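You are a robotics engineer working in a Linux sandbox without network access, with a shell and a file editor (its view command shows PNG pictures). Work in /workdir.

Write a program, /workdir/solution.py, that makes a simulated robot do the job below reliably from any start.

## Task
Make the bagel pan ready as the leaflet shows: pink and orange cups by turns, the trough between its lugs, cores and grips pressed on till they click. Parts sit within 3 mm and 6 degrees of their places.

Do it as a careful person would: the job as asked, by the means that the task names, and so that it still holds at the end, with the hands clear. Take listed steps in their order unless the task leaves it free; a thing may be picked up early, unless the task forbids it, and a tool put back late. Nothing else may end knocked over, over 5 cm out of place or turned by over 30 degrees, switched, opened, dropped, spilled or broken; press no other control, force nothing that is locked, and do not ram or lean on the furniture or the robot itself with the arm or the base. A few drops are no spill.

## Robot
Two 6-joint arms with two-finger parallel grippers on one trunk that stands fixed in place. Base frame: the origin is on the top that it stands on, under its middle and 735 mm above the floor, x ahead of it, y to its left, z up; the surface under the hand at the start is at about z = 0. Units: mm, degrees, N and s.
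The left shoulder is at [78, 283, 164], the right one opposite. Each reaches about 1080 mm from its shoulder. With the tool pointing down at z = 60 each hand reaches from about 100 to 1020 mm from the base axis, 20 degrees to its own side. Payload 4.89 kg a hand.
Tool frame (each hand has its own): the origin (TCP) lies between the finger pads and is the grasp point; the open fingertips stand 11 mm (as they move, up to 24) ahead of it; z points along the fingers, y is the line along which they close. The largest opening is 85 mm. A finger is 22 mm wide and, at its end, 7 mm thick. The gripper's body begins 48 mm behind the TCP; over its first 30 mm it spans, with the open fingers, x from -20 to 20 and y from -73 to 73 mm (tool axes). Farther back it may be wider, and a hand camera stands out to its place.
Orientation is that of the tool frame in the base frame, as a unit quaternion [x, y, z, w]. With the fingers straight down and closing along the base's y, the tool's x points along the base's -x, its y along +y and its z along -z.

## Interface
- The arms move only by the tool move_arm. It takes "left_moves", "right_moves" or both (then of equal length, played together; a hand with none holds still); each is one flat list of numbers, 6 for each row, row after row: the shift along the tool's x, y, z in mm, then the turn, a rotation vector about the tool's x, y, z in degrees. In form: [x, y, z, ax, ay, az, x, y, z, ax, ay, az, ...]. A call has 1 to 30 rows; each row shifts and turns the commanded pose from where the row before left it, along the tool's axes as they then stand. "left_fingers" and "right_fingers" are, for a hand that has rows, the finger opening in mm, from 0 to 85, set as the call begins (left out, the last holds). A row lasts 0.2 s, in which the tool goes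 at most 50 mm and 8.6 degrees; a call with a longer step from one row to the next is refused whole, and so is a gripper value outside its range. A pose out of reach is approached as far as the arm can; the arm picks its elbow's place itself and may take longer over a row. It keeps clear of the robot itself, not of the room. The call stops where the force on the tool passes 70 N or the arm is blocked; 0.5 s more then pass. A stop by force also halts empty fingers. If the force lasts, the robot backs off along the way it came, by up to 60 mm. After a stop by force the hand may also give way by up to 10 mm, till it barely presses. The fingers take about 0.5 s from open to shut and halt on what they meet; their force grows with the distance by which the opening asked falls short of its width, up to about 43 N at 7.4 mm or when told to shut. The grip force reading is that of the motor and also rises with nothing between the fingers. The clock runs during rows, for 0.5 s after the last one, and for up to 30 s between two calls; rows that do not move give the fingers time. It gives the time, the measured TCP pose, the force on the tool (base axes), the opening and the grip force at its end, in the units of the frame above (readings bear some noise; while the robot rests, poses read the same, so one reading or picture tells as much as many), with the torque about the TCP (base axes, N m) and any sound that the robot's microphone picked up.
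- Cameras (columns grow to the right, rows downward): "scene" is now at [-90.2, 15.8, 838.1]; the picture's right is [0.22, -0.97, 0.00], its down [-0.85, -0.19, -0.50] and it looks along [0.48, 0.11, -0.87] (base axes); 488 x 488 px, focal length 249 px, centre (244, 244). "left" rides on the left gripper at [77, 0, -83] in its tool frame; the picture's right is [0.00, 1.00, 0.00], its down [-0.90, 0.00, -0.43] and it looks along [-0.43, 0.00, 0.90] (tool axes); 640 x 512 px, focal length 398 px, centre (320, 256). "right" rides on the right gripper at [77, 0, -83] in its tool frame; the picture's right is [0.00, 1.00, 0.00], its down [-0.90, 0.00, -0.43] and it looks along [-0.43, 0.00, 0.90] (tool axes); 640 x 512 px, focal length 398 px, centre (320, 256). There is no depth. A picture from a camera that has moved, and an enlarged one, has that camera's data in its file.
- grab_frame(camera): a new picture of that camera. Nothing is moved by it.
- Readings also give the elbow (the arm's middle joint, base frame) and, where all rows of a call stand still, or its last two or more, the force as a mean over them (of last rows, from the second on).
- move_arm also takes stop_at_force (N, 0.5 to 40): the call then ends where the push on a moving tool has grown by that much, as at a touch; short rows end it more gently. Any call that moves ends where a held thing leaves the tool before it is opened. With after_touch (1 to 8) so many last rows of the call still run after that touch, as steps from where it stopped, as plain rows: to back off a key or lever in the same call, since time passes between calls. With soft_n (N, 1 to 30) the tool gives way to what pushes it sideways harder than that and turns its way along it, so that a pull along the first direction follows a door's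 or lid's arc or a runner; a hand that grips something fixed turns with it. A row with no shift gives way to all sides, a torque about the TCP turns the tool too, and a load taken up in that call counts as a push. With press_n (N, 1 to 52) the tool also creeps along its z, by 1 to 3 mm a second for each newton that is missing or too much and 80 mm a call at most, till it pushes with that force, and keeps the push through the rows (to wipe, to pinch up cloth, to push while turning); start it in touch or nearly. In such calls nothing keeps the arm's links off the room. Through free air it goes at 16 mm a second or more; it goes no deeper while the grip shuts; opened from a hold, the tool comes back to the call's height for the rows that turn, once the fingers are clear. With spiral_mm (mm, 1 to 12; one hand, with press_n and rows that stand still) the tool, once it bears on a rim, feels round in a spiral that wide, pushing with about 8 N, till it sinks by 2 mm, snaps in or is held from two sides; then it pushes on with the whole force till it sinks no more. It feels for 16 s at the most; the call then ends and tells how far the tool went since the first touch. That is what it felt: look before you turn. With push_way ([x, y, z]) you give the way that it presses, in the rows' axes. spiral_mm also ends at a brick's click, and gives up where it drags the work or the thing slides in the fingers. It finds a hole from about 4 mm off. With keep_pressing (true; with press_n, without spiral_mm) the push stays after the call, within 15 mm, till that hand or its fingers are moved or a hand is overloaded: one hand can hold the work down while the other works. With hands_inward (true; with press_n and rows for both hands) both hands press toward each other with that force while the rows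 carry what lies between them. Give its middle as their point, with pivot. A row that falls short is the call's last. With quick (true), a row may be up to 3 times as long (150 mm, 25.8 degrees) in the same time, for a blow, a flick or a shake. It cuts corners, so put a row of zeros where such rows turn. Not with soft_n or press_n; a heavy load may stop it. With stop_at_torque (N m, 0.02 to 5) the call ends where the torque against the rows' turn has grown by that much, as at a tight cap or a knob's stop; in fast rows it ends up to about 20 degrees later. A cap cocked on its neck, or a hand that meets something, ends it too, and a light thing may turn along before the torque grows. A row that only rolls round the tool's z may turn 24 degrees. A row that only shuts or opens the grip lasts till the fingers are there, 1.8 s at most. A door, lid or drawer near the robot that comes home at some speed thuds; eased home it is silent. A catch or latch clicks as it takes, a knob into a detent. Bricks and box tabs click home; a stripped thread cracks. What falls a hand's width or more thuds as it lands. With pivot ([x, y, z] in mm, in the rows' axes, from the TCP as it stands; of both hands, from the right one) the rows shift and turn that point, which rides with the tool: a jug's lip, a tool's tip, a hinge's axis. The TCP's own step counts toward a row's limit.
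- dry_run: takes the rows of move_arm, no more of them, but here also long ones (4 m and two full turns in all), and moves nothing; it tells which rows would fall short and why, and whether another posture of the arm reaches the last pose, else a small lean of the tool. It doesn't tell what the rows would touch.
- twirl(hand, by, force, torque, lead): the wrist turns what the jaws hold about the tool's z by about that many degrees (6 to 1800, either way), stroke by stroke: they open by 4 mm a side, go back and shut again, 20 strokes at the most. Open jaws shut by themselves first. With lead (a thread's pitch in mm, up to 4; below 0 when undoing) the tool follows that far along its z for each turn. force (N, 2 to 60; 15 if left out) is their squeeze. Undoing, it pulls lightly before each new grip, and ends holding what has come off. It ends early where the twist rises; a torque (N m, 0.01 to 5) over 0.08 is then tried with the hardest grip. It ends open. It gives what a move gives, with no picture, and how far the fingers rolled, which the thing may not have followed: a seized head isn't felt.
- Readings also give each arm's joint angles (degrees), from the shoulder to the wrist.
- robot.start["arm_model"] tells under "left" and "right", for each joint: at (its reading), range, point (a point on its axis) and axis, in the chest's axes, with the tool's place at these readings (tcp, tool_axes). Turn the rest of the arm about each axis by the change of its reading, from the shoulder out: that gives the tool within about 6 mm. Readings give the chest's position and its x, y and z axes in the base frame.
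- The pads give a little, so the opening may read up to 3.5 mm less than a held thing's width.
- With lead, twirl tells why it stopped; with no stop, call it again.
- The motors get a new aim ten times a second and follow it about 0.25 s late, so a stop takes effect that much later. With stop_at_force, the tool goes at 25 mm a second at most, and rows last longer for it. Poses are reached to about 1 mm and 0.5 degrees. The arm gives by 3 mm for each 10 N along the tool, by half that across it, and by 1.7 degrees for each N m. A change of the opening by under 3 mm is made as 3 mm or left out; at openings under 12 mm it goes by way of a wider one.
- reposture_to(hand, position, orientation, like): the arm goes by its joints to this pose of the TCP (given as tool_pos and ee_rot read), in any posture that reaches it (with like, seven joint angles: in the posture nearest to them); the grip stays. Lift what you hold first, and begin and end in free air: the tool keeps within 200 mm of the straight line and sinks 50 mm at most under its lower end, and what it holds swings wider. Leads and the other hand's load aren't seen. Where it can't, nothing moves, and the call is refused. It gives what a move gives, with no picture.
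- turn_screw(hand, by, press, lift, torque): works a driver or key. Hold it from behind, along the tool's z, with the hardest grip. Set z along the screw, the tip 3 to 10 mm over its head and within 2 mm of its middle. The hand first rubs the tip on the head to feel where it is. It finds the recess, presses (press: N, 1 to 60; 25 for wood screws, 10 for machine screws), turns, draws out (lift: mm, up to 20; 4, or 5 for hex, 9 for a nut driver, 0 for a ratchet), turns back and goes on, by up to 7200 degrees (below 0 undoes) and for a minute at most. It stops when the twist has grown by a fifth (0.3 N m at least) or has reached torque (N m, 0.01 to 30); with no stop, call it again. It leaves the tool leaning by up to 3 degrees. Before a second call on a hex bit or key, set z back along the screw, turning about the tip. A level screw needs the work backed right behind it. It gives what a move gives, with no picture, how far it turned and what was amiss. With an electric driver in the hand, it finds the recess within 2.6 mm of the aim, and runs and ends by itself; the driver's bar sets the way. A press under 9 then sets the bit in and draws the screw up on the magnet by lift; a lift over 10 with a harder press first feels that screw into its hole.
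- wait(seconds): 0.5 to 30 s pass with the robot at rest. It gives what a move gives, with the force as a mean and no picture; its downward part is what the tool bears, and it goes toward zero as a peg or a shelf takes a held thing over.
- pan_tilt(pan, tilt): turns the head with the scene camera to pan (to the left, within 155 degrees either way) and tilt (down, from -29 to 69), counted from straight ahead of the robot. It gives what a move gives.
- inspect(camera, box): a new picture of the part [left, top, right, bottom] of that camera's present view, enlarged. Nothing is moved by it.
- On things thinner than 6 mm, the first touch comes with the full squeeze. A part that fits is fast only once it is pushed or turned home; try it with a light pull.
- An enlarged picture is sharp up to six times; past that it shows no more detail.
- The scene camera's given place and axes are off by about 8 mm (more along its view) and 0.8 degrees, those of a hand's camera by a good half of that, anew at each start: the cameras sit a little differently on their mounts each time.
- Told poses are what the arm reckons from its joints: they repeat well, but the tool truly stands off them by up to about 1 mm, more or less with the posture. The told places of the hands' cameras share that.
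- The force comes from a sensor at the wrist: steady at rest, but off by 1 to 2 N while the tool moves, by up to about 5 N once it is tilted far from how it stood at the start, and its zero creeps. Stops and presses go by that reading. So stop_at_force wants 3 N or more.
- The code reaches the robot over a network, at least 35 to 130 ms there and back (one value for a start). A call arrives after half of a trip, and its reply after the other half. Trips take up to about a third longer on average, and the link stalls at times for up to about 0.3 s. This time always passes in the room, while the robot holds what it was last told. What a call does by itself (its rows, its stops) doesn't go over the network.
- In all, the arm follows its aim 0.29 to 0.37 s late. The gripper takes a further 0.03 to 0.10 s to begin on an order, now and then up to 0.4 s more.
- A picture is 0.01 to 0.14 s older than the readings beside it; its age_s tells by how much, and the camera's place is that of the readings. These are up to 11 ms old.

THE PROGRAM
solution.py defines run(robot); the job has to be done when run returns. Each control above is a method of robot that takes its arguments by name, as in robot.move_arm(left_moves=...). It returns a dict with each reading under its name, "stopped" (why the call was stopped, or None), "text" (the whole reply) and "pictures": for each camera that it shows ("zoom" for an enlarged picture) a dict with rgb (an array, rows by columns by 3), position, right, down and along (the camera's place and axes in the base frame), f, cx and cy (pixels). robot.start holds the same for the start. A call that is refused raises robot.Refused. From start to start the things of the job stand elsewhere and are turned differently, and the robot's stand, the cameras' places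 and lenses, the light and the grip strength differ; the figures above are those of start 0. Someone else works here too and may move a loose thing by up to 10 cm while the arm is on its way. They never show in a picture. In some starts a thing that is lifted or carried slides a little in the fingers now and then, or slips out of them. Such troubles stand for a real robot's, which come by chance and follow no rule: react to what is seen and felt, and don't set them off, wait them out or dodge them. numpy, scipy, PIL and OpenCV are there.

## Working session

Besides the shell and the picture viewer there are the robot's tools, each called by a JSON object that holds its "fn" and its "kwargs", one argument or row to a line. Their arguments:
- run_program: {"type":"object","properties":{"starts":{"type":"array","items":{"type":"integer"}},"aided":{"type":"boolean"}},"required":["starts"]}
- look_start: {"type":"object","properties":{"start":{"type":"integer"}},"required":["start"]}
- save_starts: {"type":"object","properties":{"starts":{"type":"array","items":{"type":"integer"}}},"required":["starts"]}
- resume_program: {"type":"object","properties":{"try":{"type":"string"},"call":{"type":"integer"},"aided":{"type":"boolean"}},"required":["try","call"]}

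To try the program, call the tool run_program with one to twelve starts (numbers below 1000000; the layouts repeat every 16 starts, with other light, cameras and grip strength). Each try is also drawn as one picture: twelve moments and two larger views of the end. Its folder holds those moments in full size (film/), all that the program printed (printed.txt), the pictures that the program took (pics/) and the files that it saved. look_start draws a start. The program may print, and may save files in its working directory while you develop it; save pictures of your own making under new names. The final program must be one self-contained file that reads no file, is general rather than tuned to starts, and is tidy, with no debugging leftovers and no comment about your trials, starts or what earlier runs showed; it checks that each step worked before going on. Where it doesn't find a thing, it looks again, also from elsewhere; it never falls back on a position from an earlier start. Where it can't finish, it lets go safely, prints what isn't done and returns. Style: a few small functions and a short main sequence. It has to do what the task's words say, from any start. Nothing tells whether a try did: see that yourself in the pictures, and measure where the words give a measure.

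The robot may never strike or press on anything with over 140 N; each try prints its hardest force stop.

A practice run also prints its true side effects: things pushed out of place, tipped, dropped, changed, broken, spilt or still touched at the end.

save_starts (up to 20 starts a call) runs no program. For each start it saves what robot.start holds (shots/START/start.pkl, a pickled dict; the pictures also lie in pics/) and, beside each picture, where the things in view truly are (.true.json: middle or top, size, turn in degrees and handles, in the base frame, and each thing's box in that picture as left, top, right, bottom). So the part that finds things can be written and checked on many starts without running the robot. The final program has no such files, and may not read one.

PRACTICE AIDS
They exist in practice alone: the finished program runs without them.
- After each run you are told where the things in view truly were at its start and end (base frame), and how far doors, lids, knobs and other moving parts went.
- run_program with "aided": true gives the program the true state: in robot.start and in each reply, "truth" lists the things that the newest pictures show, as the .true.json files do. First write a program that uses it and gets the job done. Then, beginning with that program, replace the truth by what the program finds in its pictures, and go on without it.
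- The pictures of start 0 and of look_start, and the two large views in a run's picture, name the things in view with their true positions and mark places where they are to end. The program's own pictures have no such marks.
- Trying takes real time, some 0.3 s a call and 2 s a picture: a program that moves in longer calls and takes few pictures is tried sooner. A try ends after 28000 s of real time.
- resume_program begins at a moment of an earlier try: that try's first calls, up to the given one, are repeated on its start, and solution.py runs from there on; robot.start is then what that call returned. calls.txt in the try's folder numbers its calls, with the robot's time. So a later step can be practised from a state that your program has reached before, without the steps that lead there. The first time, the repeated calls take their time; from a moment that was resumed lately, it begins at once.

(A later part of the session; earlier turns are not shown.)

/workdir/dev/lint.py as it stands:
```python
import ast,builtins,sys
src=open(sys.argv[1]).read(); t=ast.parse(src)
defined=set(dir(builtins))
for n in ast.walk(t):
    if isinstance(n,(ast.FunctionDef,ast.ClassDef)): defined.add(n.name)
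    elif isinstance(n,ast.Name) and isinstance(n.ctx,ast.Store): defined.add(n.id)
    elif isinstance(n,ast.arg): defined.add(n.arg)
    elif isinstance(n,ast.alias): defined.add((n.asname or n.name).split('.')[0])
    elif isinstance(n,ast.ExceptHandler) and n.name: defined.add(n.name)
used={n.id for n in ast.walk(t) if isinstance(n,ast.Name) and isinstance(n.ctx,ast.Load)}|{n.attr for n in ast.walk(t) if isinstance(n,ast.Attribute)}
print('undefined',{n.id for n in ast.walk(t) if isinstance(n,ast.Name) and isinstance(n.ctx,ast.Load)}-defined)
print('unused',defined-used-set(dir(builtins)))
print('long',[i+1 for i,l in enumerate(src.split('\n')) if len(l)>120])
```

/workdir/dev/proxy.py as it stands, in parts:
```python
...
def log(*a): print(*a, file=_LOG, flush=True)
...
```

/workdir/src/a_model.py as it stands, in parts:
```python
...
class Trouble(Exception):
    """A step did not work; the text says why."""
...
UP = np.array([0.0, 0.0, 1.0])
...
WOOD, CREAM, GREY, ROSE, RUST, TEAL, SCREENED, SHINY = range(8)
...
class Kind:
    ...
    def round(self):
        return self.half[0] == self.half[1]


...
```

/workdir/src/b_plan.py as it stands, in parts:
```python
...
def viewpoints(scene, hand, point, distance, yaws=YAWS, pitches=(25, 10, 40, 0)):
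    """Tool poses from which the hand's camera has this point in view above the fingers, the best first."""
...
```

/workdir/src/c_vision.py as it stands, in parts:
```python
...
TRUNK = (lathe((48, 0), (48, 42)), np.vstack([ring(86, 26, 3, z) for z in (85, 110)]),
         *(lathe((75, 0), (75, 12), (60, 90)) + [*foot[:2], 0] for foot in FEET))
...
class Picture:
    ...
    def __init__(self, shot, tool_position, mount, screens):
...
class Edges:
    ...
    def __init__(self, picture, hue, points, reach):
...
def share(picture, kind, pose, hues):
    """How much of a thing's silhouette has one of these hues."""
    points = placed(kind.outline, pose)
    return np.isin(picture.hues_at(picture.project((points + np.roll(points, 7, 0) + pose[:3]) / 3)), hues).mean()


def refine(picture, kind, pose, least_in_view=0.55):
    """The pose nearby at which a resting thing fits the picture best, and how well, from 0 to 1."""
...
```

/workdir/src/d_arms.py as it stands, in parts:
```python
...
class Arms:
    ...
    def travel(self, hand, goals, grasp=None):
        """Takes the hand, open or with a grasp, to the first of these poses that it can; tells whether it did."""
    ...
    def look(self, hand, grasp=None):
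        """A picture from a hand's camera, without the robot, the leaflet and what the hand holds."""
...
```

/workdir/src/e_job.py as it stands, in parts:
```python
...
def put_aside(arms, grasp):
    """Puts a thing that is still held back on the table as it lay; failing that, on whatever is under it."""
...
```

```bash
cd /workdir && cat src/c_vision.py
```

```text
# ---------------------------------------------------------------- seeing


TRUNK = (lathe((48, 0), (48, 42)), np.vstack([ring(86, 26, 3, z) for z in (85, 110)]),
         *(lathe((75, 0), (75, 12), (60, 90)) + [*foot[:2], 0] for foot in FEET))


def camera_axes(shot):
    return np.array([shot["right"], shot["down"], shot["along"]], float).T


def told_mount(shot, tool_position):
    """A camera's place on its hand as the robot tells it: a shift from the TCP and a turn, in its own axes."""
    return np.array([*((shot["position"] - tool_position) @ camera_axes(shot)), 0, 0, 0])


def values_at(image, pixels, beyond):
    size = np.array(image.shape[::-1])
    columns, rows = np.moveaxis(np.clip(np.round(pixels), 0, size - 1).astype(int), -1, 0)
    return np.where(((pixels > 0) & (pixels < size - 1)).all(-1), image[rows, columns], beyond)


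class Picture:
    """What a hand's camera saw, with the hue of each pixel."""

    def __init__(self, shot, tool_position, mount, screens):
        self.shot, self.tool_position, self.screens = shot, tool_position, screens
        self.centre = np.array([shot["cx"], shot["cy"]]) - 0.5
        self.remount(mount)
        rgb = shot["rgb"].astype(np.float32)
        smooth = np.log(cv2.GaussianBlur(rgb, (0, 0), 1.0) + 4)
        chroma = smooth[..., ::2] - smooth[..., 1:2]
        screened = self.behind(screens)
        wooden = (abs(chroma - [0.16, -0.33]) < [0.13, 0.2]).all(-1) & ~screened
        wood = np.median(chroma[wooden], 0) if wooden.mean() > 0.01 else np.array([0.16, -0.26])
        self.hues = np.argmin([((chroma - np.float32(wood) - hue) ** 2).sum(-1) for hue in HUES], 0).astype(np.uint8)
        self.hues[screened] = SCREENED
        self.paleness = (chroma - np.float32(wood)) @ np.float32([-1, 1])
        self.brightness = smooth[..., 1] - np.median(smooth[wooden if wooden.any() else ~screened, 1])
        for points in TRUNK:
            self.screen(points, 4)
        self.rgb = rgb * np.exp(np.insert([0.16, -0.26] - wood, 1, 0)).astype(np.float32)

    def remount(self, mount):
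        self.eye = self.tool_position + camera_axes(self.shot) @ mount[:3]
        self.turn = camera_axes(self.shot) @ Rotation.from_rotvec(mount[3:], degrees=True).as_matrix()

    def project(self, points):
        seen = (points - self.eye) @ self.turn
        return self.centre + self.shot["f"] * seen[..., :2] / np.maximum(seen[..., 2:], 1)

    def rays(self, pixels):
        slopes = (pixels - self.centre) / self.shot["f"]
        rays = np.concatenate([slopes, np.ones_like(slopes[..., :1])], -1) @ self.turn.T
        return rays / np.linalg.norm(rays, axis=-1, keepdims=True)

    def on_level(self, pixels, z):
        rays = self.rays(pixels)
        return self.eye + rays * (z - self.eye[2]) / np.minimum(rays[..., 2:], -0.01)

    def scale(self, point):
        """Pixels to a millimetre at this point."""
        return self.shot["f"] / max((point[:3] - self.eye) @ self.turn[:, 2], 1)

    def behind(self, balls):
        """The pixels that these balls cover."""
        rows, columns = self.shot["rgb"].shape[:2]
        rays = self.rays(np.stack(np.meshgrid(np.arange(1.5, columns, 4), np.arange(1.5, rows, 4)), -1))
        centres, radii = balls[:, :3] - self.eye, 1.1 * balls[:, 3] + 1
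        distances = np.linalg.norm(centres, axis=1)
        apart = distances > radii + 25
        covered = (rays @ centres[apart].T > np.sqrt(distances[apart] ** 2 - radii[apart] ** 2)).any(-1)
        return cv2.resize(covered.astype(np.uint8), (columns, rows), interpolation=cv2.INTER_NEAREST) > 0

    def silhouette(self, points, margin=0.0):
        """The pixels within so many mm of the hull of these points."""
        mask, ahead = np.zeros(self.hues.shape, np.uint8), points[(points - self.eye) @ self.turn[:, 2] > 15]
        if len(ahead):
            hull = cv2.convexHull(np.round(self.project(ahead)).astype(np.int32))
            cv2.fillConvexPoly(mask, hull, 1)
            cv2.polylines(mask, [hull], True, 1, int(np.clip(2 * margin * self.scale(ahead.mean(0)), 1, 60)))
        return mask > 0

    def screen(self, points, margin):
        """Leaves what these points enclose out of all further looking."""
        self.hues[self.silhouette(points, margin)] = SCREENED

    def hues_at(self, pixels):
        return values_at(self.hues, pixels, SCREENED)

    def colours_at(self, pixels):
        return cv2.remap(self.rgb, pixels.astype(np.float32), None, cv2.INTER_LINEAR, borderMode=cv2.BORDER_REPLICATE)


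class Edges:
    """The edges that a picture shows within reach (in mm) of the outline of some points."""

    def __init__(self, picture, hue, points, reach):
        self.picture = picture
        pixels = picture.project(points)
        starts = cv2.convexHull(pixels.astype(np.float32), returnPoints=False).ravel()
        ends = np.roll(starts, -1)
        sides = pixels[ends] - pixels[starts]
        lengths = np.linalg.norm(sides, axis=1) + 1e-9
        marks = np.append(0, np.cumsum(np.minimum(lengths, 800)))
        along = np.interp(np.arange(0.5, marks[-1], np.clip(marks[-1] / 80, 2, 7)), marks, np.arange(len(marks)))
        side, unit = along.astype(int), np.eye(len(points))
        blend = unit[starts[side]] * (1 - along % 1)[:, None] + unit[ends[side]] * (along % 1)[:, None]
        normals, places = (sides[:, ::-1] * [1, -1] / lengths[:, None])[side], picture.project(blend @ points)
        reach = np.clip(reach * picture.scale(points.mean(0)), 2, 40)
        steps = np.arange(-reach - 2, reach + 2.1, 0.5)
        lines = places[:, None] + steps[:, None] * normals[:, None]
        colours, hues = picture.colours_at(lines), picture.hues_at(lines)
        fall = -2 * gaussian_filter1d(colours @ CONTRASTS[hue], 2, order=1, mode="nearest")
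        fall /= colours.mean((1, 2))[:, None] + 10
        peaks = fall * (fall > np.roll(fall, 1, 1)) * (fall > np.roll(fall, -1, 1))
        best = 4 + np.argmax((peaks * (1 - 0.5 * (steps / reach) ** 2))[:, 4:-4], 1)
        before, peak, after = (fall[np.arange(len(best)), best + k] for k in (-1, 0, 1))
        offsets = steps[best] + 0.25 * (after - before) / (abs(2 * peak - before - after) + 1e-9)
        self.open = (hues <= (GREY if hue == GREY else TEAL)).all(1) & (picture.rays(places)[:, 2] < -0.45)
        found = self.open & (peak > np.maximum(0.015, np.maximum(before, after)))
        self.blend, self.normals = blend[found], normals[found]
        self.places = places[found] + offsets[found, None] * self.normals

    def misses(self, points):
        return ((self.picture.project(self.blend @ points) - self.places) * self.normals).sum(1)


def fit(pictures, hue, shape, spread, reaches, swell=0.8):
    """The change, of about this spread, that lays the outline of shape(change) on the pictures' edges, which blur
    may have swollen a little; then how much of the outline is in view, and how much of that lies on an edge."""
    spread = np.append(spread, swell)
    change, unit = np.zeros(len(spread)), np.eye(len(spread))
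    for reach in reaches:
        edges = [Edges(picture, hue, shape(change), reach) for picture in pictures]

        def misses(tried):
            points = shape(tried)
            return np.concatenate([e.misses(points) + tried[-1] for e in edges])
        now, step = misses(change), np.zeros(len(spread))
        slopes = np.column_stack([100 * (misses(change + 0.01 * row) - now) for row in unit])
        for width in (8, 4, 2, 1.4, 1, 0.7, 0.7):
            weighted = slopes.T / (1 + ((now + slopes @ step) / width) ** 2)
            step = -np.linalg.solve(weighted @ slopes + unit / spread ** 2, weighted @ now + change / spread ** 2)
        change = change + step
        change[-1] = np.clip(change[-1], -1.3, 1.6)
    in_view = np.concatenate([e.open for e in edges])
    on_edges = np.exp(-0.5 * misses(change) ** 2).sum() / max(in_view.sum(), 1)
    return change[:-1], in_view.mean(), on_edges


def slid(pose, change):
    """A pose after a shift over the table and a turn."""
    return pose + np.array([change[0], change[1], 0, change[2], 0])


def search(pictures, masks, inside, outside, grid):
    """The level pose in a grid of x, y and yaw that best has the points inside on the masks, and wood outside."""
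    best, points = None, np.vstack([inside, outside])
    weights = np.repeat([1, -1], [len(inside), len(outside)]) / len(points)
    votes = [np.float32(mask) - (picture.hues == WOOD) for picture, mask in zip(pictures, masks)]
    for _ in range(3):
        poses = np.insert(np.stack(np.meshgrid(*grid), -1).reshape(-1, 3), [2, 3], 0, 1)
        scores = np.zeros(len(poses))
        for part in np.array_split(np.arange(len(poses)), len(poses) // 3000 + 1):
            spots = points @ axes(poses[part]).transpose(0, 2, 1) + poses[part, None, :3]
            scores[part] = sum(values_at(vote, p.project(spots), 0) @ weights for p, vote in zip(pictures, votes))
        best = poses[scores.argmax()]
        grid = [value + np.linspace(-1, 1, 7) * (steps[1] - steps[0]) for value, steps in zip(best[[0, 1, 3]], grid)]
    return best, scores.max()


def leaflet_outline(pose):
    depth, width, height = LEAFLET
    return placed([[depth * x, y, height * (1 - abs(x))] for x in np.linspace(-1, 1, 21)
                   for y in np.linspace(-width, width, 15)], pose)


def find_leaflet(pictures):
    depth, width, height = LEAFLET
    face = [[depth * (z / height - 1), y, z] for z in (5, 15, 40) for y in np.linspace(4 - width, width - 4, 7)]
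    face += [[depth * (z / height - 1), side * (width - 4), z] for z in (10, 20, 30, 50) for side in (1, -1)]
    table = [[-depth - gap, y, 0] for gap in (5, 15) for y in np.linspace(-width, width, 7)]
    table += [[x - depth, side * (width + gap), 0] for x in (4, 12, 20) for gap in (6, 18, 40) for side in (1, -1)]
    paper = [np.isin(picture.hues, [CREAM, GREY]) & (picture.brightness > 0.15) for picture in pictures]
    pose, score = search(pictures, paper, face, table,
                         [np.arange(380.0, 800, 14), np.arange(-350.0, 350, 20), np.arange(-24.0, 25, 4)])
    return pose if score > 0.5 else None


def find_pan(pictures):
    inside = np.vstack([ring(95, 136, 60, 8, 3), ring(97, 138, 18, 8, 2), ring(100, 141, 45, 8, 2)])
    outside = np.vstack([ring(114, 155, 70, 8, 3), ring(112, 153, 25, 8, 2), ring(108, 149, 50, 8, 2)])
    pose, score = search(pictures, [np.isin(picture.hues, [GREY, ROSE, RUST]) for picture in pictures], inside, outside,
                         [np.arange(110.0, 640, 16), np.arange(-400.0, 400, 16), np.arange(-90.0, 90, 7.5)])
    return pose if score > 0.3 else None


def fit_pan(picture, pose, spread, reaches):
    change, in_view, on_edges = fit([picture], GREY, lambda c: placed(PAN_OUTLINE, slid(pose, c)),
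                                    spread * np.array([1, 1, 0.4]), reaches, 0.01)
    return slid(pose, change), in_view, on_edges


def calibrate(pictures, mount, pan):
    """A camera's true mount and the pan's pose, from several views of the pan, and how well these agree."""
    def shape(change):
        for picture in pictures:
            picture.remount(mount + change[3:9])
        return placed(PAN_OUTLINE, raised(slid(pan, change), change[9]))
    change, _, on_edges = fit(pictures, GREY, shape, (5, 5, 1, 2, 2, 6, 0.4, 0.4, 0.4, 0.2), (14, 9, 5, 2, 2), 0.01)
    return mount + change[3:9], slid(pan, change), on_edges


def guesses(picture, scene, kind, evidence, blob):
    """Rough poses of a thing that would cover much of a blob and little else, the likeliest first."""
    left, top, width, height = cv2.boundingRect(blob.astype(np.uint8))
    middle = np.array([left + width / 2, top + height / 2])
    ground = PAN_FLOOR * scene.over_pan(picture.on_level(middle, 15))
    zoom = min(1, 0.8 / picture.scale(picture.on_level(middle, 15)))
    margin = int(max(kind.half) * picture.scale(picture.on_level(middle, 15))) + 2
    window = np.pad(evidence, margin)[top:top + height + 2 * margin, left:left + width + 2 * margin]
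    window = cv2.resize(window, None, fx=zoom, fy=zoom, interpolation=cv2.INTER_AREA)
    found = []
    for pitch in kind.pitches:
        z = ground + kind.half[0 if pitch == 90 else 2]
        for yaw in [0] if kind.round and pitch != 90 else np.arange(-90, 90, 10):
            pose = np.array([*picture.on_level(middle, z), yaw, pitch])
            corners = zoom * (picture.project(placed(kind.outline, pose)) - middle)
            anchor = np.ceil(abs(corners).max(0)).astype(int)
            kernel = np.zeros(2 * anchor[::-1] + 1, np.float32)
            cv2.fillConvexPoly(kernel, cv2.convexHull(np.round(16 * (corners + anchor)).astype(np.int32)), 1, shift=4)
            _, score, _, place = cv2.minMaxLoc(cv2.filter2D(window, -1, kernel, borderType=cv2.BORDER_CONSTANT))
            pose[:3] = picture.on_level((np.array(place) + 0.5) / zoom - 0.5 + [left - margin, top - margin], z)
            found.append((score, pose))
    found.sort(key=lambda guess: -guess[0])
    best = [next(pose for _, pose in found if pose[4] == pitch) for pitch in kind.pitches]
    return best + [pose + [0, 0, 0, 180, 0] for pose in best if pose[4] == 90]


def slot_evidence(picture, pose):
    """Above 0 if a grip at this pose shows its dark slot, below 0 if it should but does not."""
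    facing = -axes(pose)[:, 2] @ (picture.eye - pose[:3]) / np.linalg.norm(picture.eye - pose[:3])
    lines = placed([[[x, y, -13] for y in np.linspace(-20, 20, 9)] for x in np.linspace(-5, 5, 21)], pose)
    across = np.median(picture.colours_at(picture.project(lines))[..., 1], 1)
    darkest = 4 + np.argmin(across[4:-4])
    depth = min(across[:darkest].max(), across[darkest:].max()) / (across[darkest] + 1)
    return np.clip(4 * (depth - 1.2), -1, 1) * np.clip(facing - 0.15, 0, 0.3)


def share(picture, kind, pose, hues):
    """How much of a thing's silhouette has one of these hues."""
    points = placed(kind.outline, pose)
    return np.isin(picture.hues_at(picture.project((points + np.roll(points, 7, 0) + pose[:3]) / 3)), hues).mean()


def refine(picture, kind, pose, least_in_view=0.55):
    """The pose nearby at which a resting thing fits the picture best, and how well, from 0 to 1."""
    hue = SHINY if kind is TROUGH and pose[2] > kind.half[2] + 2 else kind.hue
    change, in_view, on_edges = fit([picture], hue, lambda c: placed(kind.outline, slid(pose, c)),
                                    (8, 8, 15), (6, 3, 1.5))
    pose = slid(pose, change)
    hues = picture.hues[picture.silhouette(placed(kind.outline, pose))]
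    own = np.isin(hues, [kind.hue, CREAM] if kind is TROUGH else kind.hue).sum() / max((hues != SCREENED).sum(), 1)
    return pose, (in_view > least_in_view) * on_edges * min(1.0, own / 0.6)


def evidence_of(picture, scene, kind):
    """Above 0 where the picture may show a loose thing of this kind, below 0 where it shows the table."""
    evidence = np.float32(picture.hues == kind.hue) - (picture.hues == WOOD)
    if kind is TROUGH:
        evidence[picture.hues == CREAM] = 0.5
        evidence[picture.silhouette(placed(ring(104, 148, 18, 10), scene.pan), 3)] = 0
        floor = picture.silhouette(placed(ring(94, 135, 18, 10), scene.pan)) & (picture.hues != SCREENED)
        shine = floor & (picture.brightness > np.median(picture.brightness[floor] if floor.any() else 0) + 0.5)
        evidence[cv2.morphologyEx(np.uint8(shine), cv2.MORPH_CLOSE, np.ones((25, 25))) > 0] = 1
    if kind is CORE:
        paleness = cv2.GaussianBlur(picture.paleness * (picture.hues <= CREAM), (0, 0), 1.5)
        glare = cv2.morphologyEx(paleness, cv2.MORPH_TOPHAT, np.ones((91, 91))) < 0.1
        evidence[(evidence > 0) & glare] = -1
    for thing in scene.things:
        if thing.seat and thing.kind is kind or thing.kind is TROUGH and kind is CORE:
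            evidence[picture.silhouette(placed(thing.kind.outline, thing.pose), 3)] = 0
    return evidence


def best_fit(picture, scene, kind, evidence, blob):
    """The pose that explains a blob best and how well it fits; in doubt, the pose in which it was last seen."""
    known = [t.pose for t in scene.loose(kind) if (blob & picture.silhouette(placed(kind.outline, t.pose))).any()]
    rough = guesses(picture, scene, kind, evidence * (blob | (evidence < 0)), blob)
    fits = ([(*refine(picture, kind, pose), 0.06) for pose in known]
            + [(*refine(picture, kind, pose, 0.8), -2e-4 * pose[4]) for pose in rough])
    return max(fits, key=lambda f: f[1] + f[2] + (slot_evidence(picture, f[0]) if kind is GRIP and f[1] else 0))[:2]


def patches(picture, kind, evidence):
    """Blobs of evidence that are fit in size and place, each with the area in pixels that one thing has there."""
    count, blobs, stats, middles = cv2.connectedComponentsWithStats(
        cv2.morphologyEx(np.uint8(evidence > 0), cv2.MORPH_OPEN, np.ones((4, 4))))
    for number in range(1, count):
        spot = picture.on_level(middles[number], 15)
        usual = 4 * kind.half[0] * kind.half[1] * picture.scale(spot) ** 2
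        if 0.4 * usual < stats[number, 4] < 10 * usual and -90 < spot[0] < 750 and abs(spot[1]) < 650:
            yield blobs == number, usual


def sightings(picture, scene, kind):
    """Poses of the loose things of a kind that a picture shows."""
    evidence = evidence_of(picture, scene, kind)
    for blob, usual in patches(picture, kind, evidence):
        while blob.sum() > 0.4 * usual:
            pose, quality = best_fit(picture, scene, kind, evidence, blob)
            covered = picture.silhouette(placed(kind.outline, pose), 2)
            if quality < 0.3 or (blob & covered).sum() < 0.3 * usual:
                break
            blob &= ~covered
            if quality > 0.6:
                yield pose


def stray(picture, scene, kind):
    """A thing that lies askew: the patch of its colour nearest to where it went missing that nothing else explains."""
    evidence, poses = evidence_of(picture, scene, kind), []
    for thing in scene.loose(kind):
        evidence[picture.silhouette(placed(kind.outline, thing.pose), 4)] = 0
    for blob, _ in patches(picture, kind, evidence):
        pose, _ = best_fit(picture, scene, kind, evidence, blob)
        poses.append(np.array([*picture.on_level(np.argwhere(blob).mean(0)[::-1], pose[2] + 3), *pose[3:]]))
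    pose = min(poses, key=lambda p: np.linalg.norm(p[:2] - scene.last_seen[kind][:2]), default=None)
    return None if pose is None else Thing(kind, pose)


def track_things(scene, picture):
    """Brings the loose things up to date with a picture, and returns those that it shows."""
    seen = []
    for kind in filter(scene.open_seats, KINDS):
        unseen = scene.loose(kind)
        for pose in list(sightings(picture, scene, kind)):
            thing = min(unseen, key=lambda t: np.linalg.norm(t.pose[:2] - pose[:2]), default=None)
            if thing and np.linalg.norm(thing.pose[:2] - pose[:2]) < 1.7 * kind.half[0]:
                unseen.remove(thing)
                thing.pose = pose
            else:
                thing = Thing(kind, pose)
                scene.things.append(thing)
            seen.append(thing)
        for thing in unseen:
            if share(picture, kind, thing.pose, [WOOD]) > 0.7:
                scene.forget(thing)
    return seen


def track_pan(scene, picture):
    """Tells whether a picture from close above shows the pan about where it was, and follows it if it shows much."""
    pose, in_view, on_edges = fit_pan(picture, scene.pan, 0.2, (5, 2, 1.5))
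    seen = in_view > 0.04 and on_edges > (0.62 if in_view > 0.2 else 0.45) and length(pose, scene.pan) < 5
    if seen and in_view > 0.2:
        scene.move_pan(pose)
    return seen


def refind_pan(scene, picture):
    """Searches a picture for the pan; tells whether it shows enough of it to be sure."""
    fits = [fit_pan(picture, rough, 5, (14, 9, 5, 2, 1.5))
            for rough in (scene.pan, find_pan([picture])) if rough is not None]
    pose, in_view, on_edges = max(fits, key=lambda f: f[2])
    log('refind', pose, round(in_view, 2), round(on_edges, 2))
    sure = in_view > 0.5 and on_edges > 0.65
    if sure:
        scene.move_pan(pose)
    return sure


def is_seated(picture, thing):
    """Whether a picture shows a thing on its seat; it is given the benefit of the doubt if it is hidden."""
    pose, quality = refine(picture, thing.kind, thing.pose, 0)
    log('seated', thing.kind.name, pose - thing.pose, round(quality, 2), round(share(picture, thing.kind, thing.pose, [SCREENED]), 2))
    return (quality > 0.5 and np.linalg.norm(pose[:2] - thing.pose[:2]) < 3
            or share(picture, thing.kind, thing.pose, [SCREENED]) > 0.5)
```

```bash
cd /workdir && cat src/d_arms.py; cat dev/proxy.py
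```

```text
# ---------------------------------------------------------------- moving

STILL = [0.0] * 6


class Arms:
    """Moves the hands and keeps track of the poses that they were told."""

    def __init__(self, robot, scene):
        self.robot, self.scene, self.reading = robot, scene, robot.start
        self.clicks = 0
        self.told = {hand: self.measured(hand) for hand in SIDE}
        self.mounts = {hand: told_mount(robot.start["pictures"][hand], self.told[hand][0]) for hand in SIDE}

    def measured(self, hand):
        return (np.array(self.reading[hand + "_tool_pos"], float),
                Rotation.from_quat(self.reading[hand + "_ee_rot"]).as_matrix())

    def pose(self, hand):
        position, tool = self.told[hand]
        yaw, pitch = np.degrees(np.arctan2([-tool[0, 1], tool[2, 0]], [tool[1, 1], -tool[2, 2]]))
        return unwound(hand, np.array([*position, yaw, pitch]))

    def opening(self, hand):
        return self.reading[hand + "_gripper_width"]

    def holds(self, hand):
        return self.opening(hand) > 8 and self.reading[hand + "_gripper_force"] > 1.5

    def rows(self, hand, poses):
        (position, tool), rows = self.told[hand], []
        for pose in poses:
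            turn = Rotation.from_matrix(tool.T @ tool_axes(pose)).as_rotvec(degrees=True)
            rows.append([*map(float, (pose[:3] - position) @ tool), *map(float, turn)])
            position, tool = pose[:3], tool_axes(pose)
        return rows

    def path(self, hand, waypoints, step, turn):
        corners = [self.pose(hand), *waypoints]
        return np.vstack([line(a, b, step, turn)[1:] for a, b in zip(corners, corners[1:])])

    def can_follow(self, hand, waypoints):
        """Asks the robot whether the arm gets through these waypoints."""
        path = next(p for p in (self.path(hand, waypoints, 50 * k, 15 * k) for k in (1, 1.5, 2, 3, 6)) if len(p) <= 30)
        try:
            return "fall short" not in self.robot.dry_run(**{hand + "_moves": sum(self.rows(hand, path), [])})["text"]
        except self.robot.Refused:
            return False

    def play(self, hand, rows, fingers=None, **options):
        if fingers is not None:
            options[hand + "_fingers"] = float(fingers)
        self.reading = self.robot.move_arm(**{hand + "_moves": sum(rows, [])}, **options)
        self.clicks += any(sound in self.reading["text"].partition("heard")[2] for sound in ("snap", "click"))
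        return self.reading["stopped"]

    def follow(self, hand, waypoints, fingers=None, step=40.0, **options):
        """Goes through the waypoints; tells why it stopped short, if it did."""
        path = self.path(hand, waypoints, step, 7.5)
        rows = self.rows(hand, path) + [STILL]
        for first in range(0, len(rows), 30):
            if self.play(hand, rows[first:first + 30], fingers, **options):
                self.told[hand] = self.measured(hand)
                return self.reading["stopped"]
        position, tool = self.measured(hand)
        miss = position - path[-1, :3]
        twist = Rotation.from_matrix(tool_axes(path[-1]).T @ tool).as_rotvec()
        trust = 1.0 if np.linalg.norm(miss) > 2 or np.linalg.norm(twist) > 0.02 else 0.3
        self.told[hand] = (path[-1, :3] + trust * miss,
                           tool_axes(path[-1]) @ Rotation.from_rotvec(trust * twist).as_matrix())
        return "the arm fell short" if np.linalg.norm(miss) > 8 else None

    def go(self, hand, waypoints, fingers=None, **options):
        """Goes through the waypoints; if the arm meets something, it backs off and shuns that pose."""
        path = np.vstack([self.pose(hand), self.path(hand, waypoints, 20, 7.5)])
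        stopped = self.follow(hand, waypoints, fingers, **options)
        if stopped and "left the tool" not in stopped:
            self.scene.blocked.append((hand, self.pose(hand)))
            self.follow(hand, path[np.argmin(length(path, self.pose(hand)))::-1][:5], step=20.0)
        if stopped:
            raise Trouble(stopped)

    def lower(self, hand, pose, force, step=3.0):
        """Feels its way to a pose; tells whether it met something first."""
        return bool(self.follow(hand, [pose], step=step, stop_at_force=force))

    def set_fingers(self, hand, opening):
        for _ in range(3):
            before = self.opening(hand)
            self.play(hand, [STILL] * 3, opening)
            if abs(self.opening(hand) - opening) < 1.5 or abs(self.opening(hand) - before) < 1:
                break

    def lift(self, hand, height):
        self.follow(hand, [raised(self.pose(hand), max(height - self.pose(hand)[2], 0))], step=20.0)

    def find_route(self, hand, goal, balls, then=()):
        """A clear way to the goal that the arm can follow, and on through the waypoints then; or None."""
        other = OTHER[hand]
        if length(self.pose(other), PARKED[other]) > 20:
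            self.go(other, self.first_route(other, PARKED[other], hand_balls(85)) or [PARKED[other]], 85)
        return self.first_route(hand, goal, balls, then)

    def first_route(self, hand, goal, balls, then=()):
        for _, route in zip(range(4), routes(self.scene, hand, self.pose(hand), goal, balls)):
            if self.can_follow(hand, [*route, *then]):
                return route
        return None

    def travel(self, hand, goals, grasp=None):
        """Takes the hand, open or with a grasp, to the first of these poses that it can; tells whether it did."""
        for goal in goals[:4]:
            route = self.find_route(hand, goal, grasp.balls() if grasp else hand_balls(85))
            if route:
                self.go(hand, route, None if grasp else 85)
                return True
        return False

    def look(self, hand, grasp=None):
        """A picture from a hand's camera, without the robot, the leaflet and what the hand holds."""
        shot = self.robot.grab_frame(camera=hand)["pictures"][hand]
        screens = [all_balls(h, self.pose(h), self.opening(h)) for h in (hand, OTHER[hand])]
        picture = Picture(shot, self.measured(hand)[0], self.mounts[hand], np.vstack([*screens, POLE]))
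        if self.scene.leaflet is not None:
            picture.screen(leaflet_outline(self.scene.leaflet), 12)
        if grasp:
            picture.screen(grasp.outline(self.pose(hand)), 5)
        return picture


import pickle as _pk, time as _time
from PIL import Image as _Im
np.set_printoptions(suppress=True, precision=2, linewidth=200)
_LOG = open('log.txt', 'w')
def log(*a): print(*a, file=_LOG, flush=True)
class _Proxy:
    def __init__(s, robot): s._r = robot; s.start = robot.start; s.Refused = robot.Refused; s.n = 0; s.truth = robot.start.get('truth'); s.last = robot.start
    def __getattr__(s, name):
        f = getattr(s._r, name)
        def call(**kw):
            s.n += 1
            try: r = f(**kw)
            except Exception as e: log(s.n, name, 'EXC', e); raise
            if r.get('truth') is not None and r.get('pictures'): s.truth = r['truth']
            if name == 'dry_run':
                if 'every row' not in r['text']: log(s.n, 'dry', r['text'][:260].replace('\n', ' | '))
            elif name == 'move_arm':
                s.last = r
                h = 'left' if 'left_moves' in kw else 'right'
                ex = [l[:150] for l in r['text'].split('\n') if l and not l.startswith(('left_', 'right_', 'chest', 'head', 'time_s', 'left joints', 'right joints', 'truth'))]
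                log(s.n, f"t{r['time_s']} {h} n{len(kw[h + '_moves']) // 6}", {k: v for k, v in kw.items() if 'moves' not in k}, r[h + '_tool_pos'], 'F', r[h + '_contact_force'], 'w', r[h + '_gripper_width'], r[h + '_gripper_force'], *ex)
            return r
        return call
_look = Arms.look
def _look2(self, hand, grasp=None):
    p = _look(self, hand, grasp); r = self.robot
    _Im.fromarray(p.shot['rgb']).save(f'p{r.n:03d}.png')
    _pk.dump(dict(shot={k: v for k, v in p.shot.items() if k != 'rgb'}, hand=hand, measured=self.measured(hand), mount=self.mounts[hand], screens=p.screens, truth=r.truth,
                  poses={h: self.pose(h) for h in SIDE}, opening=self.opening(hand), pan=self.scene.pan, leaflet=self.scene.leaflet,
                  things=[(t.kind.name, t.pose, t.seat) for t in self.scene.things]), open(f'p{r.n:03d}.pkl', 'wb'))
    t = min(r.truth, key=lambda t: np.linalg.norm(np.array(t['centre']) - self.measured(hand)[0])) if r.truth else None
    log(r.n, 'look', hand, self.pose(hand), *([t['name'], t['centre'], 'yaw', t['yaw'], 'tilt', t.get('tilt'), 'rel', (np.array(t['centre']) - self.measured(hand)[0]) @ self.measured(hand)[1]] if t else []))
    return p
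Arms.look = _look2
_run = run
def run(robot):
    t = _time.time(); _run(_Proxy(robot)); log('real', round(_time.time() - t), 'cpu', round(_time.process_time()))
```

```bash
cd /workdir && cat src/e_job.py
```

```text
# ---------------------------------------------------------------- looking round

OVERVIEWS = ([340, 230, 400, 0, -10], [270, 210, 340, 0, 30], [360, 60, 420, 0, 10])  # of the left hand
LOOKOUTS = [(430, 400), (40, 230), (220, 250), (560, 250), (230, 520), (0, 110), (380, 130), (560, 520), (120, 60)]


def start_up(arms):
    """Parks the hands, finds the leaflet and the pan, and calibrates both cameras on the pan."""
    scene, pictures = arms.scene, {hand: [] for hand in SIDE}
    for hand in SIDE:
        arms.lift(hand, 390)
    for hand in SIDE:
        arms.go(hand, [raised(PARKED[hand], 90), PARKED[hand]])
    for views in (OVERVIEWS[:2], OVERVIEWS[2:]):
        for hand, side in SIDE.items():
            pictures[hand] += [arms.look(hand) for view in views if arms.travel(hand, [np.array(view) * [1.0, side, 1, 1, 1]])]
        scene.leaflet = find_leaflet(sum(pictures.values(), []))
        if scene.leaflet is not None:
            for picture in sum(pictures.values(), []):
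                picture.screen(leaflet_outline(scene.leaflet), 15)
            scene.pan = find_pan(sum(pictures.values(), []))
            if scene.pan is not None:
                break
    else:
        raise Trouble("the leaflet and the pan were not found")
    for hand in ("right", "left"):
        calibrate_hand(arms, hand, pictures[hand])
    for picture in sum(pictures.values(), []):
        track_things(scene, picture)


def calibrate_hand(arms, hand, pictures):
    scene = arms.scene
    for distance in (270, 330, 300):
        for yaw, pitches in ((0, (25, 10, 0)), (-80, (10, 0, 25)), (80, (10, 0, 25)), (0, (-10, 0))):
            views = viewpoints(scene, hand, scene.pan[:3] + 24 * UP, distance, yaw + np.array([0, 15, -15, 30, -30]), pitches)
            if arms.travel(hand, views):
                pictures.append(arms.look(hand))
        pan = find_pan(pictures)
        if pan is not None:
            mount, pan, agreement = calibrate(pictures, arms.mounts[hand], pan)
            scene.move_pan(pan)
            if agreement > 0.65 and len(pictures) > 3:
                arms.mounts[hand] = mount
                return
        pictures.clear()
    raise Trouble(f"the {hand} camera could not be calibrated on the pan")


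def observe(arms, hand, grasp=None):
    """Brings the loose things up to date with a new picture, and returns those that it shows."""
    return track_things(arms.scene, arms.look(hand, grasp))


def look_at(arms, point, distance, yaw):
    """Observes a point on the table with the nearer hand, if that can get there, and returns the picture."""
    hand = "left" if point[1] > 0 else "right"
    if not arms.travel(hand, viewpoints(arms.scene, hand, np.array([*point[:2], 0.0]), distance, yaw + YAWS)):
        return None
    picture = arms.look(hand)
    track_things(arms.scene, picture)
    return picture


def look_for(arms, kind, yaw=0.0):
    """Looks over the table, part by part, while things of a kind are lacking or only such as could not be picked."""
    scene = arms.scene
    first = 1 if sum(thing.pose[1] for thing in scene.loose(kind)) > 0 else -1
    for x, y in [(x, y * side) for side in (first, -first) for x, y in LOOKOUTS]:
        if scene.lacks(kind) or min(map(scene.failures, scene.loose(kind)), default=0) > 1:
            look_at(arms, (x, y), 340, yaw - 90 * np.sign(y) * (x < 150))


def look_for_lost(arms, kind, yaw):
    """Looks round the place where a thing went missing, then closer; returns the thing if it lies askew."""
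    scene, thing = arms.scene, None
    for distance in (340, 250):
        if not (scene.lacks(kind) and kind in scene.last_seen):
            return None
        picture = look_at(arms, scene.last_seen[kind], distance, yaw)
        thing = picture and stray(picture, scene, kind)
        if thing:
            scene.last_seen[kind] = thing.pose
    return thing if scene.lacks(kind) else None


# ---------------------------------------------------------------- picking and placing

MOST_STEPS, MOST_TROUBLES = 120, 7  # in all, and troubles in a row
NUDGES = [(0, 0), (0, 0), (1.3, 0), (-1.3, 0), (0, 1.3), (0, -1.3)]


def approach(arms, moves):
    """Takes a hand above the thing of the first of these transfers that the arm can make, and returns that one."""
    for _, move in zip(range(8), moves):
        grasp = move.grasp
        opening = wide(grasp.thing, grasp.width)
        onward = next(routes(arms.scene, grasp.hand, grasp.above, move.hover, grasp.balls()), None)
        route = onward and arms.find_route(grasp.hand, grasp.above, hand_balls(85, opening),
                                           [grasp.pose, grasp.above, *onward, move.release])
        if route:
            arms.go(grasp.hand, route, opening)
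            return move
    return None


def set_out(arms, kind):
    """Chooses the next transfer of a thing of this kind, and takes a hand above that thing."""
    scene = arms.scene
    seat = max(scene.open_seats(kind), key=lambda s: scene.seat_pose(kind, s)[0])
    things = sorted(scene.loose(kind), key=lambda t: (not scene.over_pan(t.pose), scene.failures(t), t.pose[4],
                                                      -np.hypot(t.pose[0] - 60, abs(t.pose[1]) - 420)))
    for plan in (direct_transfers, shifts, making_room):
        for thing in things:
            if move := approach(arms, plan(scene, thing, seat)):
                return move
    for thing in things:
        scene.forget(thing)
    raise Trouble(f"no {kind.name} is where a hand can take it")


def aim(arms, grasp):
    """Looks at a thing from above it and returns the grasp that suits it as it lies now."""
    scene, thing, before = arms.scene, grasp.thing, grasp.thing.pose
    if thing not in observe(arms, grasp.hand):
        if thing in scene.things:
            scene.failed.append(grasp.pose)
        scene.forget(thing)
        raise Trouble(f"the {thing.kind.name} is not where it was")
    change = thing.pose - before
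    change[3] = wrap(change[3], 360 if before[4] else 180) * (before[4] == 90 or not thing.kind.round)
    thing.pose = before + change
    pose = grasp.pose + change
    pose[:3] = thing.pose[:3] - tool_axes(pose) @ ((before[:3] - grasp.pose[:3]) @ tool_axes(grasp.pose))
    if length(thing.pose, before) > 25 or np.isinf(landing_costs(
            scene, grasp.hand, pose[None], (wide(thing, grasp.width), grasp.width), CARRY, scene.low_blocks([thing]))):
        raise Trouble(f"the {thing.kind.name} has to be taken another way")
    return replace(grasp, pose=pose)


def pick(arms, grasp):
    """Takes a thing and lifts it; returns the grasp as the hand came to stand."""
    hand, kind = grasp.hand, grasp.thing.kind
    arms.go(hand, [grasp.above])
    arms.lower(hand, grasp.pose, 7, 5)
    if arms.pose(hand)[2] < grasp.pose[2] + 2:
        arms.set_fingers(hand, 0)
    if not (arms.holds(hand) and -5 - kind.gives < arms.opening(hand) - grasp.width < 3):
        arms.scene.failed.append(grasp.pose)
        let_go(arms, grasp, grasp.above[2])
        observe(arms, hand)
        raise Trouble(f"the fingers did not get hold of the {kind.name}")
    arms.scene.forget(grasp.thing)
    miss = (arms.measured(hand)[0] - grasp.pose[:3]) @ tool_axes(grasp.pose)
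    grasp = replace(grasp, pose=grasp.pose + [*tool_axes(grasp.pose) @ (miss * [1, 0, 1]), 0, 0])
    if cramped(grasp.thing):
        arms.follow(hand, [grasp.pose + [*axes(grasp.pose * [1, 1, 1, 1, 0]) @ [25, 0, 5], 0, 0]], step=8.0)
    arms.lift(hand, grasp.above[2])
    return grasp


def let_go(arms, grasp, height):
    arms.set_fingers(grasp.hand, loosened(grasp.width))
    arms.lift(grasp.hand, height)
    arms.set_fingers(grasp.hand, 85)


def carry(arms, move):
    """Takes a held thing above its target."""
    if not (move and arms.holds(move.grasp.hand) and arms.travel(move.grasp.hand, [move.hover], move.grasp)):
        raise Trouble("a part could not be carried to its place")


def line_up(arms, move):
    """Carries a thing over its seat and measures the pan there; returns the transfer that then fits."""
    scene, grasp, seat = arms.scene, move.grasp, move.seat
    hand, kind = grasp.hand, grasp.thing.kind
    for _ in range(4):
        carry(arms, move)
        seen = track_pan(scene, arms.look(hand, grasp))
        if not seen:
            view_pan(arms, hand, grasp)
        target = scene.seat_pose(kind, seat)
        target[3] = move.target[3] + wrap(target[3] - move.target[3], 180) * (not kind.round)
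        release = release_poses(grasp, target, [target[3]])[0]
        if length(release, move.release) < (12 if seen else 3):
            move = replace(move, release=release, target=target)
            if not seen:
                carry(arms, move)
            return move
        move = onto_seat(scene, grasp, seat)
    raise Trouble(f"the {kind.name} could not be lined up with its seat")


def view_pan(arms, hand, grasp=None):
    """Finds the pan afresh from high above it, and returns that picture."""
    scene = arms.scene
    for distance, yaw in ((290, 0), (380, 60), (380, -60)):
        if arms.travel(hand, viewpoints(scene, hand, scene.pan[:3], distance, yaw + YAWS), grasp):
            picture = arms.look(hand, grasp)
            if refind_pan(scene, picture):
                return picture
    raise Trouble("the pan was not found again")


def insert(arms, move, nudge):
    """Lowers a thing into its seat and presses it home if it has to click; tells whether it went in.

    A cup is only set on the tip of its pin: its hole lets it slide down once the fingers stop squeezing it."""
    hand, kind, clicks = move.grasp.hand, move.grasp.thing.kind, arms.clicks
    release = move.release + [*axes(move.target) @ [*nudge, 0], 0, 0]
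    met = (arms.lower(hand, raised(release, kind.entry + 5), 7, 5)
           or arms.lower(hand, raised(release, -5), kind.push, 1.5))
    log('insert', kind.name, nudge, arms.pose(hand) - release)
    if not met or arms.pose(hand)[2] > release[2] + kind.entry + 9:
        raise Trouble(f"the {kind.name} has slid in the fingers, or something is in its way")
    if arms.pose(hand)[2] > release[2] + kind.caught:
        return False
    for force in (22, 32) if kind.clicks else ():
        if arms.clicks == clicks:
            arms.lower(hand, raised(arms.pose(hand), -force / 2), force, 1.5)
    return arms.clicks > clicks or not kind.clicks


def put_on_seat(arms, move):
    """Fits a held thing, lets it go and checks that it has clicked or is seen on its seat."""
    scene, hand, kind = arms.scene, move.grasp.hand, move.grasp.thing.kind
    for nudge in NUDGES:
        move = line_up(arms, move)
        went_in = insert(arms, move, nudge)
        if went_in or not arms.holds(hand):
            break
        arms.lift(hand, move.hover[2])
    else:
        raise Trouble(f"the {kind.name} does not go onto its seat")
    let_go(arms, move.grasp, move.hover[2])
    thing, picture = Thing(kind, move.target, move.seat), arms.look(hand)
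    scene.things.append(thing)
    track_pan(scene, picture)
    if not (went_in if kind.clicks else is_seated(picture, thing)):
        scene.forget(thing)
        raise Trouble(f"the {kind.name} is not on its seat")
    track_things(scene, picture)


def put_on_table(arms, move):
    carry(arms, move)
    hand = move.grasp.hand
    observe(arms, hand, move.grasp)
    if not transfer(arms.scene, move.grasp, move.target, [move.target[3]]):
        raise Trouble("a place on the table is no longer free")
    arms.lower(hand, raised(move.release, -6), 4)
    let_go(arms, move.grasp, move.hover[2])
    thing = Thing(move.grasp.thing.kind, move.target)
    arms.scene.things.append(thing)
    if thing not in observe(arms, hand):
        arms.scene.forget(thing)


def put_aside(arms, grasp):
    """Puts a thing that is still held back on the table as it lay; failing that, on whatever is under it."""
    scene, hand, thing = arms.scene, grasp.hand, grasp.thing
    arms.lift(hand, grasp.above[2])
    for spot in free_spots(scene, hand, thing):
        with suppress(Trouble):
            if arms.holds(hand):
                return put_on_table(arms, onto_table(scene, grasp, spot, thing.pose[4]))
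    if arms.holds(hand):
        arms.lower(hand, raised(arms.pose(hand), grasp.pose[2] - arms.pose(hand)[2]), 4)
    scene.last_seen[thing.kind] = arms.pose(hand)
    let_go(arms, grasp, grasp.above[2])
    observe(arms, hand)


def bring_one(arms, kind, yaw):
    """Brings a thing of this kind onto a seat, or a step nearer to that; tells whether it is on its seat."""
    scene, askew = arms.scene, look_for_lost(arms, kind, yaw)
    if askew and scene.failures(askew) < 4 and (move := approach(arms, clearings(scene, askew))):
        grasp = move.grasp
        log('MOVE', '!' + kind.name, move.grasp.hand, move.grasp.thing.pose, move.grasp.pose, '->', move.target, move.release, move.seat, round(move.cost))
    else:
        look_for(arms, kind, yaw)
        move = set_out(arms, kind)
        log('MOVE', kind.name, move.grasp.hand, move.grasp.thing.pose, move.grasp.pose, '->', move.target, move.release, move.seat, round(move.cost))
        grasp = aim(arms, move.grasp)
    grasp = pick(arms, grasp)
    move = replace(move, grasp=grasp, release=release_poses(grasp, move.target, [move.target[3]])[0])
    try:
        (put_on_seat if move.seat else put_on_table)(arms, move)
    except Trouble as trouble:
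        log('TROUBLE0', trouble)
        put_aside(arms, grasp)
        raise
    return bool(move.seat)


def review(arms):
    """Looks at the pan as a whole and strikes off the things that no click holds if they are not on their seats."""
    scene = arms.scene
    picture = view_pan(arms, min(SIDE, key=lambda hand: length(arms.pose(hand), scene.pan)))
    fast = [t.seat[:2] for t in scene.things if t.seat and t.kind.clicks]
    for thing in [t for t in scene.things if t.seat and t.seat[:2] not in fast and not is_seated(picture, t)]:
        scene.forget(thing)
    track_things(scene, picture)


def next_kind(scene):
    return next(filter(scene.open_seats, KINDS), None)


def fit_all(arms):
    """Fits the things in the leaflet's order, with a review after each step of it and after each trouble."""
    scene, troubles, doubt = arms.scene, 0, False
    for _ in range(MOST_STEPS):
        kind = next_kind(scene)
        try:
            if doubt:
                review(arms)
                doubt = False
            elif kind:
                if bring_one(arms, kind, 60.0 * troubles):
                    troubles, doubt = 0, not scene.open_seats(kind)
            else:
                return
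        except Trouble as trouble:
            log('TROUBLE', trouble)
            troubles, doubt = troubles + 1, not doubt
            if troubles > MOST_TROUBLES:
                raise
    raise Trouble("the job takes too many steps")


def run(robot):
    scene = Scene()
    arms = Arms(robot, scene)
    try:
        start_up(arms)
        for kind in KINDS:
            look_for(arms, kind)
        log('THINGS', [(t.kind.name, t.pose) for t in scene.things])
        fit_all(arms)
    except Trouble as trouble:
        left = [f"{len(scene.open_seats(kind))} x {kind.name}" for kind in KINDS if scene.open_seats(kind)]
        print(f"Stopped: {trouble}. Not fitted: {', '.join(left) or 'nothing, but the last check is missing'}.")
    for hand in SIDE:
        with suppress(Trouble):
            arms.travel(hand, [PARKED[hand]])
```

```bash
cd /workdir && cp -r src src_bak_028 && python3 - <<'EOF'
import re
for f in ('src/c_vision.py','src/e_job.py'):
    s=open(f).read()
    s=''.join(l for l in s.splitlines(True) if not l.strip().startswith("log("))
    open(f,'w').write(s)
s=open('src/e_job.py').read()
s=s.replace("""    except Trouble as trouble:
        put_aside(arms, grasp)""","""    except Trouble:
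        put_aside(arms, grasp)""")
s=s.replace("""        except Trouble as trouble:
            troubles, doubt""","""        except Trouble:
            troubles, doubt""")
s=s.replace("""            pictures[hand] += [arms.look(hand) for view in views if arms.travel(hand, [np.array(view) * [1.0, side, 1, 1, 1]])]
""","""            poses = np.array(views) * [1.0, side, 1, 1, 1]
            pictures[hand] += [arms.look(hand) for pose in poses if arms.travel(hand, [pose])]
""")
s=s.replace("""            views = viewpoints(scene, hand, scene.pan[:3] + 24 * UP, distance, yaw + np.array([0, 15, -15, 30, -30]), pitches)
            if arms.travel(hand, views):
""","""            yaws = yaw + np.array([0, 15, -15, 30, -30])
            if arms.travel(hand, viewpoints(scene, hand, scene.pan[:3] + 24 * UP, distance, yaws, pitches)):
""")
open('src/e_job.py','w').write(s)
s=open('src/c_vision.py').read()
s=s.replace("""seeing


TRUNK""","""seeing

TRUNK""")
open('src/c_vision.py','w').write(s)
p=open('dev/proxy.py').read()
p=p.replace("_run = run\n","""_approach = approach
def approach(arms, moves):
    move = _approach(arms, moves)
    if move: log('MOVE', move.grasp.thing.kind.name, move.grasp.hand, move.grasp.thing.pose, move.grasp.pose, '->', move.target, move.release, move.seat, round(move.cost))
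    return move
_insert = insert
def insert(arms, move, nudge):
    r = _insert(arms, move, nudge); log('insert', move.grasp.thing.kind.name, nudge, arms.pose(move.grasp.hand) - move.release, r); return r
def _tinit(self, *a): Exception.__init__(self, *a); log('TROUBLE', *a)
Trouble.__init__ = _tinit
_refind = refind_pan
def refind_pan(scene, picture):
    r = _refind(scene, picture); log('refind', scene.pan, r); return r
_seated = is_seated
def is_seated(picture, thing):
    pose, quality = refine(picture, thing.kind, thing.pose, 0)
    log('seated', thing.kind.name, pose - thing.pose, round(quality, 2), round(share(picture, thing.kind, thing.pose, [SCREENED]), 2))
    return _seated(picture, thing)
_fit_all = fit_all
def fit_all(arms):
    log('THINGS', [(t.kind.name, t.pose) for t in arms.scene.things]); _fit_all(arms)
_run = run
""")
open('dev/proxy.py','w').write(p)
EOF
cat build.sh; cat > final.sh <<'EOF'
#!/bin/sh
cd /workdir
cat src/a_model.py src/b_plan.py src/c_vision.py src/d_arms.py src/e_job.py > solution.py
EOF
chmod +x final.sh; ./final.sh; python3 dev/lint.py solution.py; grep -n "log(" solution.py; cat dev/summ.sh; cat dev/lib.py; cat dev/t_plan.py
```

```text
#!/bin/sh
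cd /workdir
cat src/a_model.py src/b_plan.py src/c_vision.py src/d_arms.py src/e_job.py dev/proxy.py > solution.py && python -m py_compile solution.py && wc -l solution.py
undefined set()
unused {'run', '__init__', '_'}
long []
599:        smooth = np.log(cv2.GaussianBlur(rgb, (0, 0), 1.0) + 4)
#!/bin/bash
# usage: summ.sh RUN
for d in /workdir/runs/$1_start*; do python3 - $d <<'PY'
import sys,re
d=sys.argv[1]; out=''
for l in open(d+'/log.txt'):
    if l.startswith('MOVE'): out+=' | '+l.split()[1][0]+l.split(' [')[0].split()[-1][0].upper()+('' if 'None' not in l else '*')
    elif l.startswith('insert'): out+=' %.0f'%float(re.findall(r'\[(.*?)\]',l)[0].split()[2])
    elif l.startswith('touch'): out+=' t%.0f'%float(re.findall(r'\[(.*?)\]',l)[0].split()[2])
    elif l.startswith('TROUBLE '): out+=' {'+l[8:60].strip()+'}'
    elif 'heard' in l: out+=' '+re.findall(r'heard: (\w+)',l)[0].replace('snap','!')
    elif l.startswith('DROPPED'): out+=' DROP'
    elif l.startswith('real'): out+=' '+l.strip()
    if 'left the tool' in l and l[0].isdigit(): out+=' LOST@'+l.split()[0]
print(d.split('/')[-1],out)
PY
done
import pickle, glob, sys, time
from PIL import Image
for f in ('src/a_model.py','src/b_plan.py','src/c_vision.py','dev/layouts.py','dev/plot.py'): exec(compile(open('/workdir/'+f).read(),f,'exec'))
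np.set_printoptions(suppress=True, precision=2, linewidth=200)
KN={k.name:k for k in KINDS}
def load(f,mount=None):
    d=pickle.load(open(f,'rb')); sh=dict(d['shot'],rgb=np.array(Image.open(f[:-3]+'png').convert('RGB')))
    p=Picture(sh,d['measured'][0],d['mount'] if mount is None else mount,d['screens'][d['screens'][:,3]<80]); p.d=d; p.file=f
    if d['leaflet'] is not None: p.screen(leaflet_outline(d['leaflet']),12)
    p.scene=Scene(d['pan'],d['leaflet'],[Thing(KN[n],q,s) for n,q,s in d['things']]); return p
def show(p,a=.35):
    col=np.array([[150,110,60],[255,255,200],[110,110,130],[255,100,220],[255,60,0],[0,200,200],[0,0,0]],np.uint8)
    return (p.shot['rgb']*(1-a)+col[p.hues]*a).astype(np.uint8)
def draw(im,p,P,c=(0,255,0)): cv2.polylines(im,[cv2.convexHull(np.round(16*p.project(P)).astype(np.int32))],True,c,1,cv2.LINE_AA,4)
def sheet(ims,n,out='/workdir/pics/a.png'):
    ims=list(ims)
    while len(ims)%n: ims.append(ims[0]*0)
    Image.fromarray(np.vstack([np.hstack(ims[i:i+n]) for i in range(0,len(ims),n)])).save(out)
def near_truth(p):
    return min(p.d['truth'],key=lambda t:np.linalg.norm(np.array(t['centre'])-p.d['measured'][0]))
import sys,time
for f in ('src/a_model.py','src/b_plan.py','dev/layouts.py'): exec(open(f).read())
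def above(m): return raised(m.grasp.pose,CARRY), raised(m.release,CARRY-(m.seat[2] if m.seat else 0))
def simulate(sc,verbose=True):
    cur={h:PARKED[h] for h in SIDE}; out=[]; ok=True
    for kind in KINDS:
        n=0
        while sc.loose(kind) and n<14:
            n+=1; t0=time.time(); seats=sc.open_seats(kind); seats=sorted(seats,key=lambda s:-sc.seat_pose(kind,s)[0])[:1]
            best=None
            def workable(m):
                a,b=above(m); h=m.grasp.hand
                r1=next(routes(sc,h,cur[h],a,hand_balls(wide(m.grasp.width))),None)
                r2=r1 and next(routes(sc,h,a,b,m.grasp.balls()),None)
                m.r=(len(r1 or []),len(r2 or [])); return bool(r2)
            things=sorted(sc.loose(kind),key=lambda t:(t.pose[4],-np.hypot(t.pose[0]-60,abs(t.pose[1])-420)))
            for t in things:
                best=next((m for m in direct_transfers(sc,t,seats)[:6] if workable(m)),None)
                if best: break
            tag=''
            if not best:
                for t in things:
                    best=next((m for m in shifts(sc,t,seats) if workable(m)),None); tag='SHIFT'
                    if best: break
            if not best: print('  FAIL',kind.name,[t.pose for t in things],seats); ok=False; break
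            g=best.grasp
            if verbose and (best.cost>45 or tag or max(best.r)>1): print(f'  {kind.name:10s} {g.hand:5s} {np.round(g.thing.pose)} pick {np.round(g.pose[3:])} w{g.width} -> {np.round(best.target[:2])} {np.round(best.release[3:])} cost {g.cost:.0f}/{best.cost:.0f} r{best.r} {tag} {time.time()-t0:.1f}s')
            g.thing.pose=best.target; g.thing.seat=best.seat; cur[g.hand]=above(best)[1]; cur[OTHER[g.hand]]=PARKED[OTHER[g.hand]]
    return ok
if __name__=='__main__':
    np.set_printoptions(suppress=True)
    for s in map(int,sys.argv[1:]):
        t0=time.time(); print('start',s); simulate(scene_of(layout(s))); print('  time',round(time.time()-t0,1))
```

```bash
cd /workdir && ./build.sh
```

```text
1477 solution.py
```

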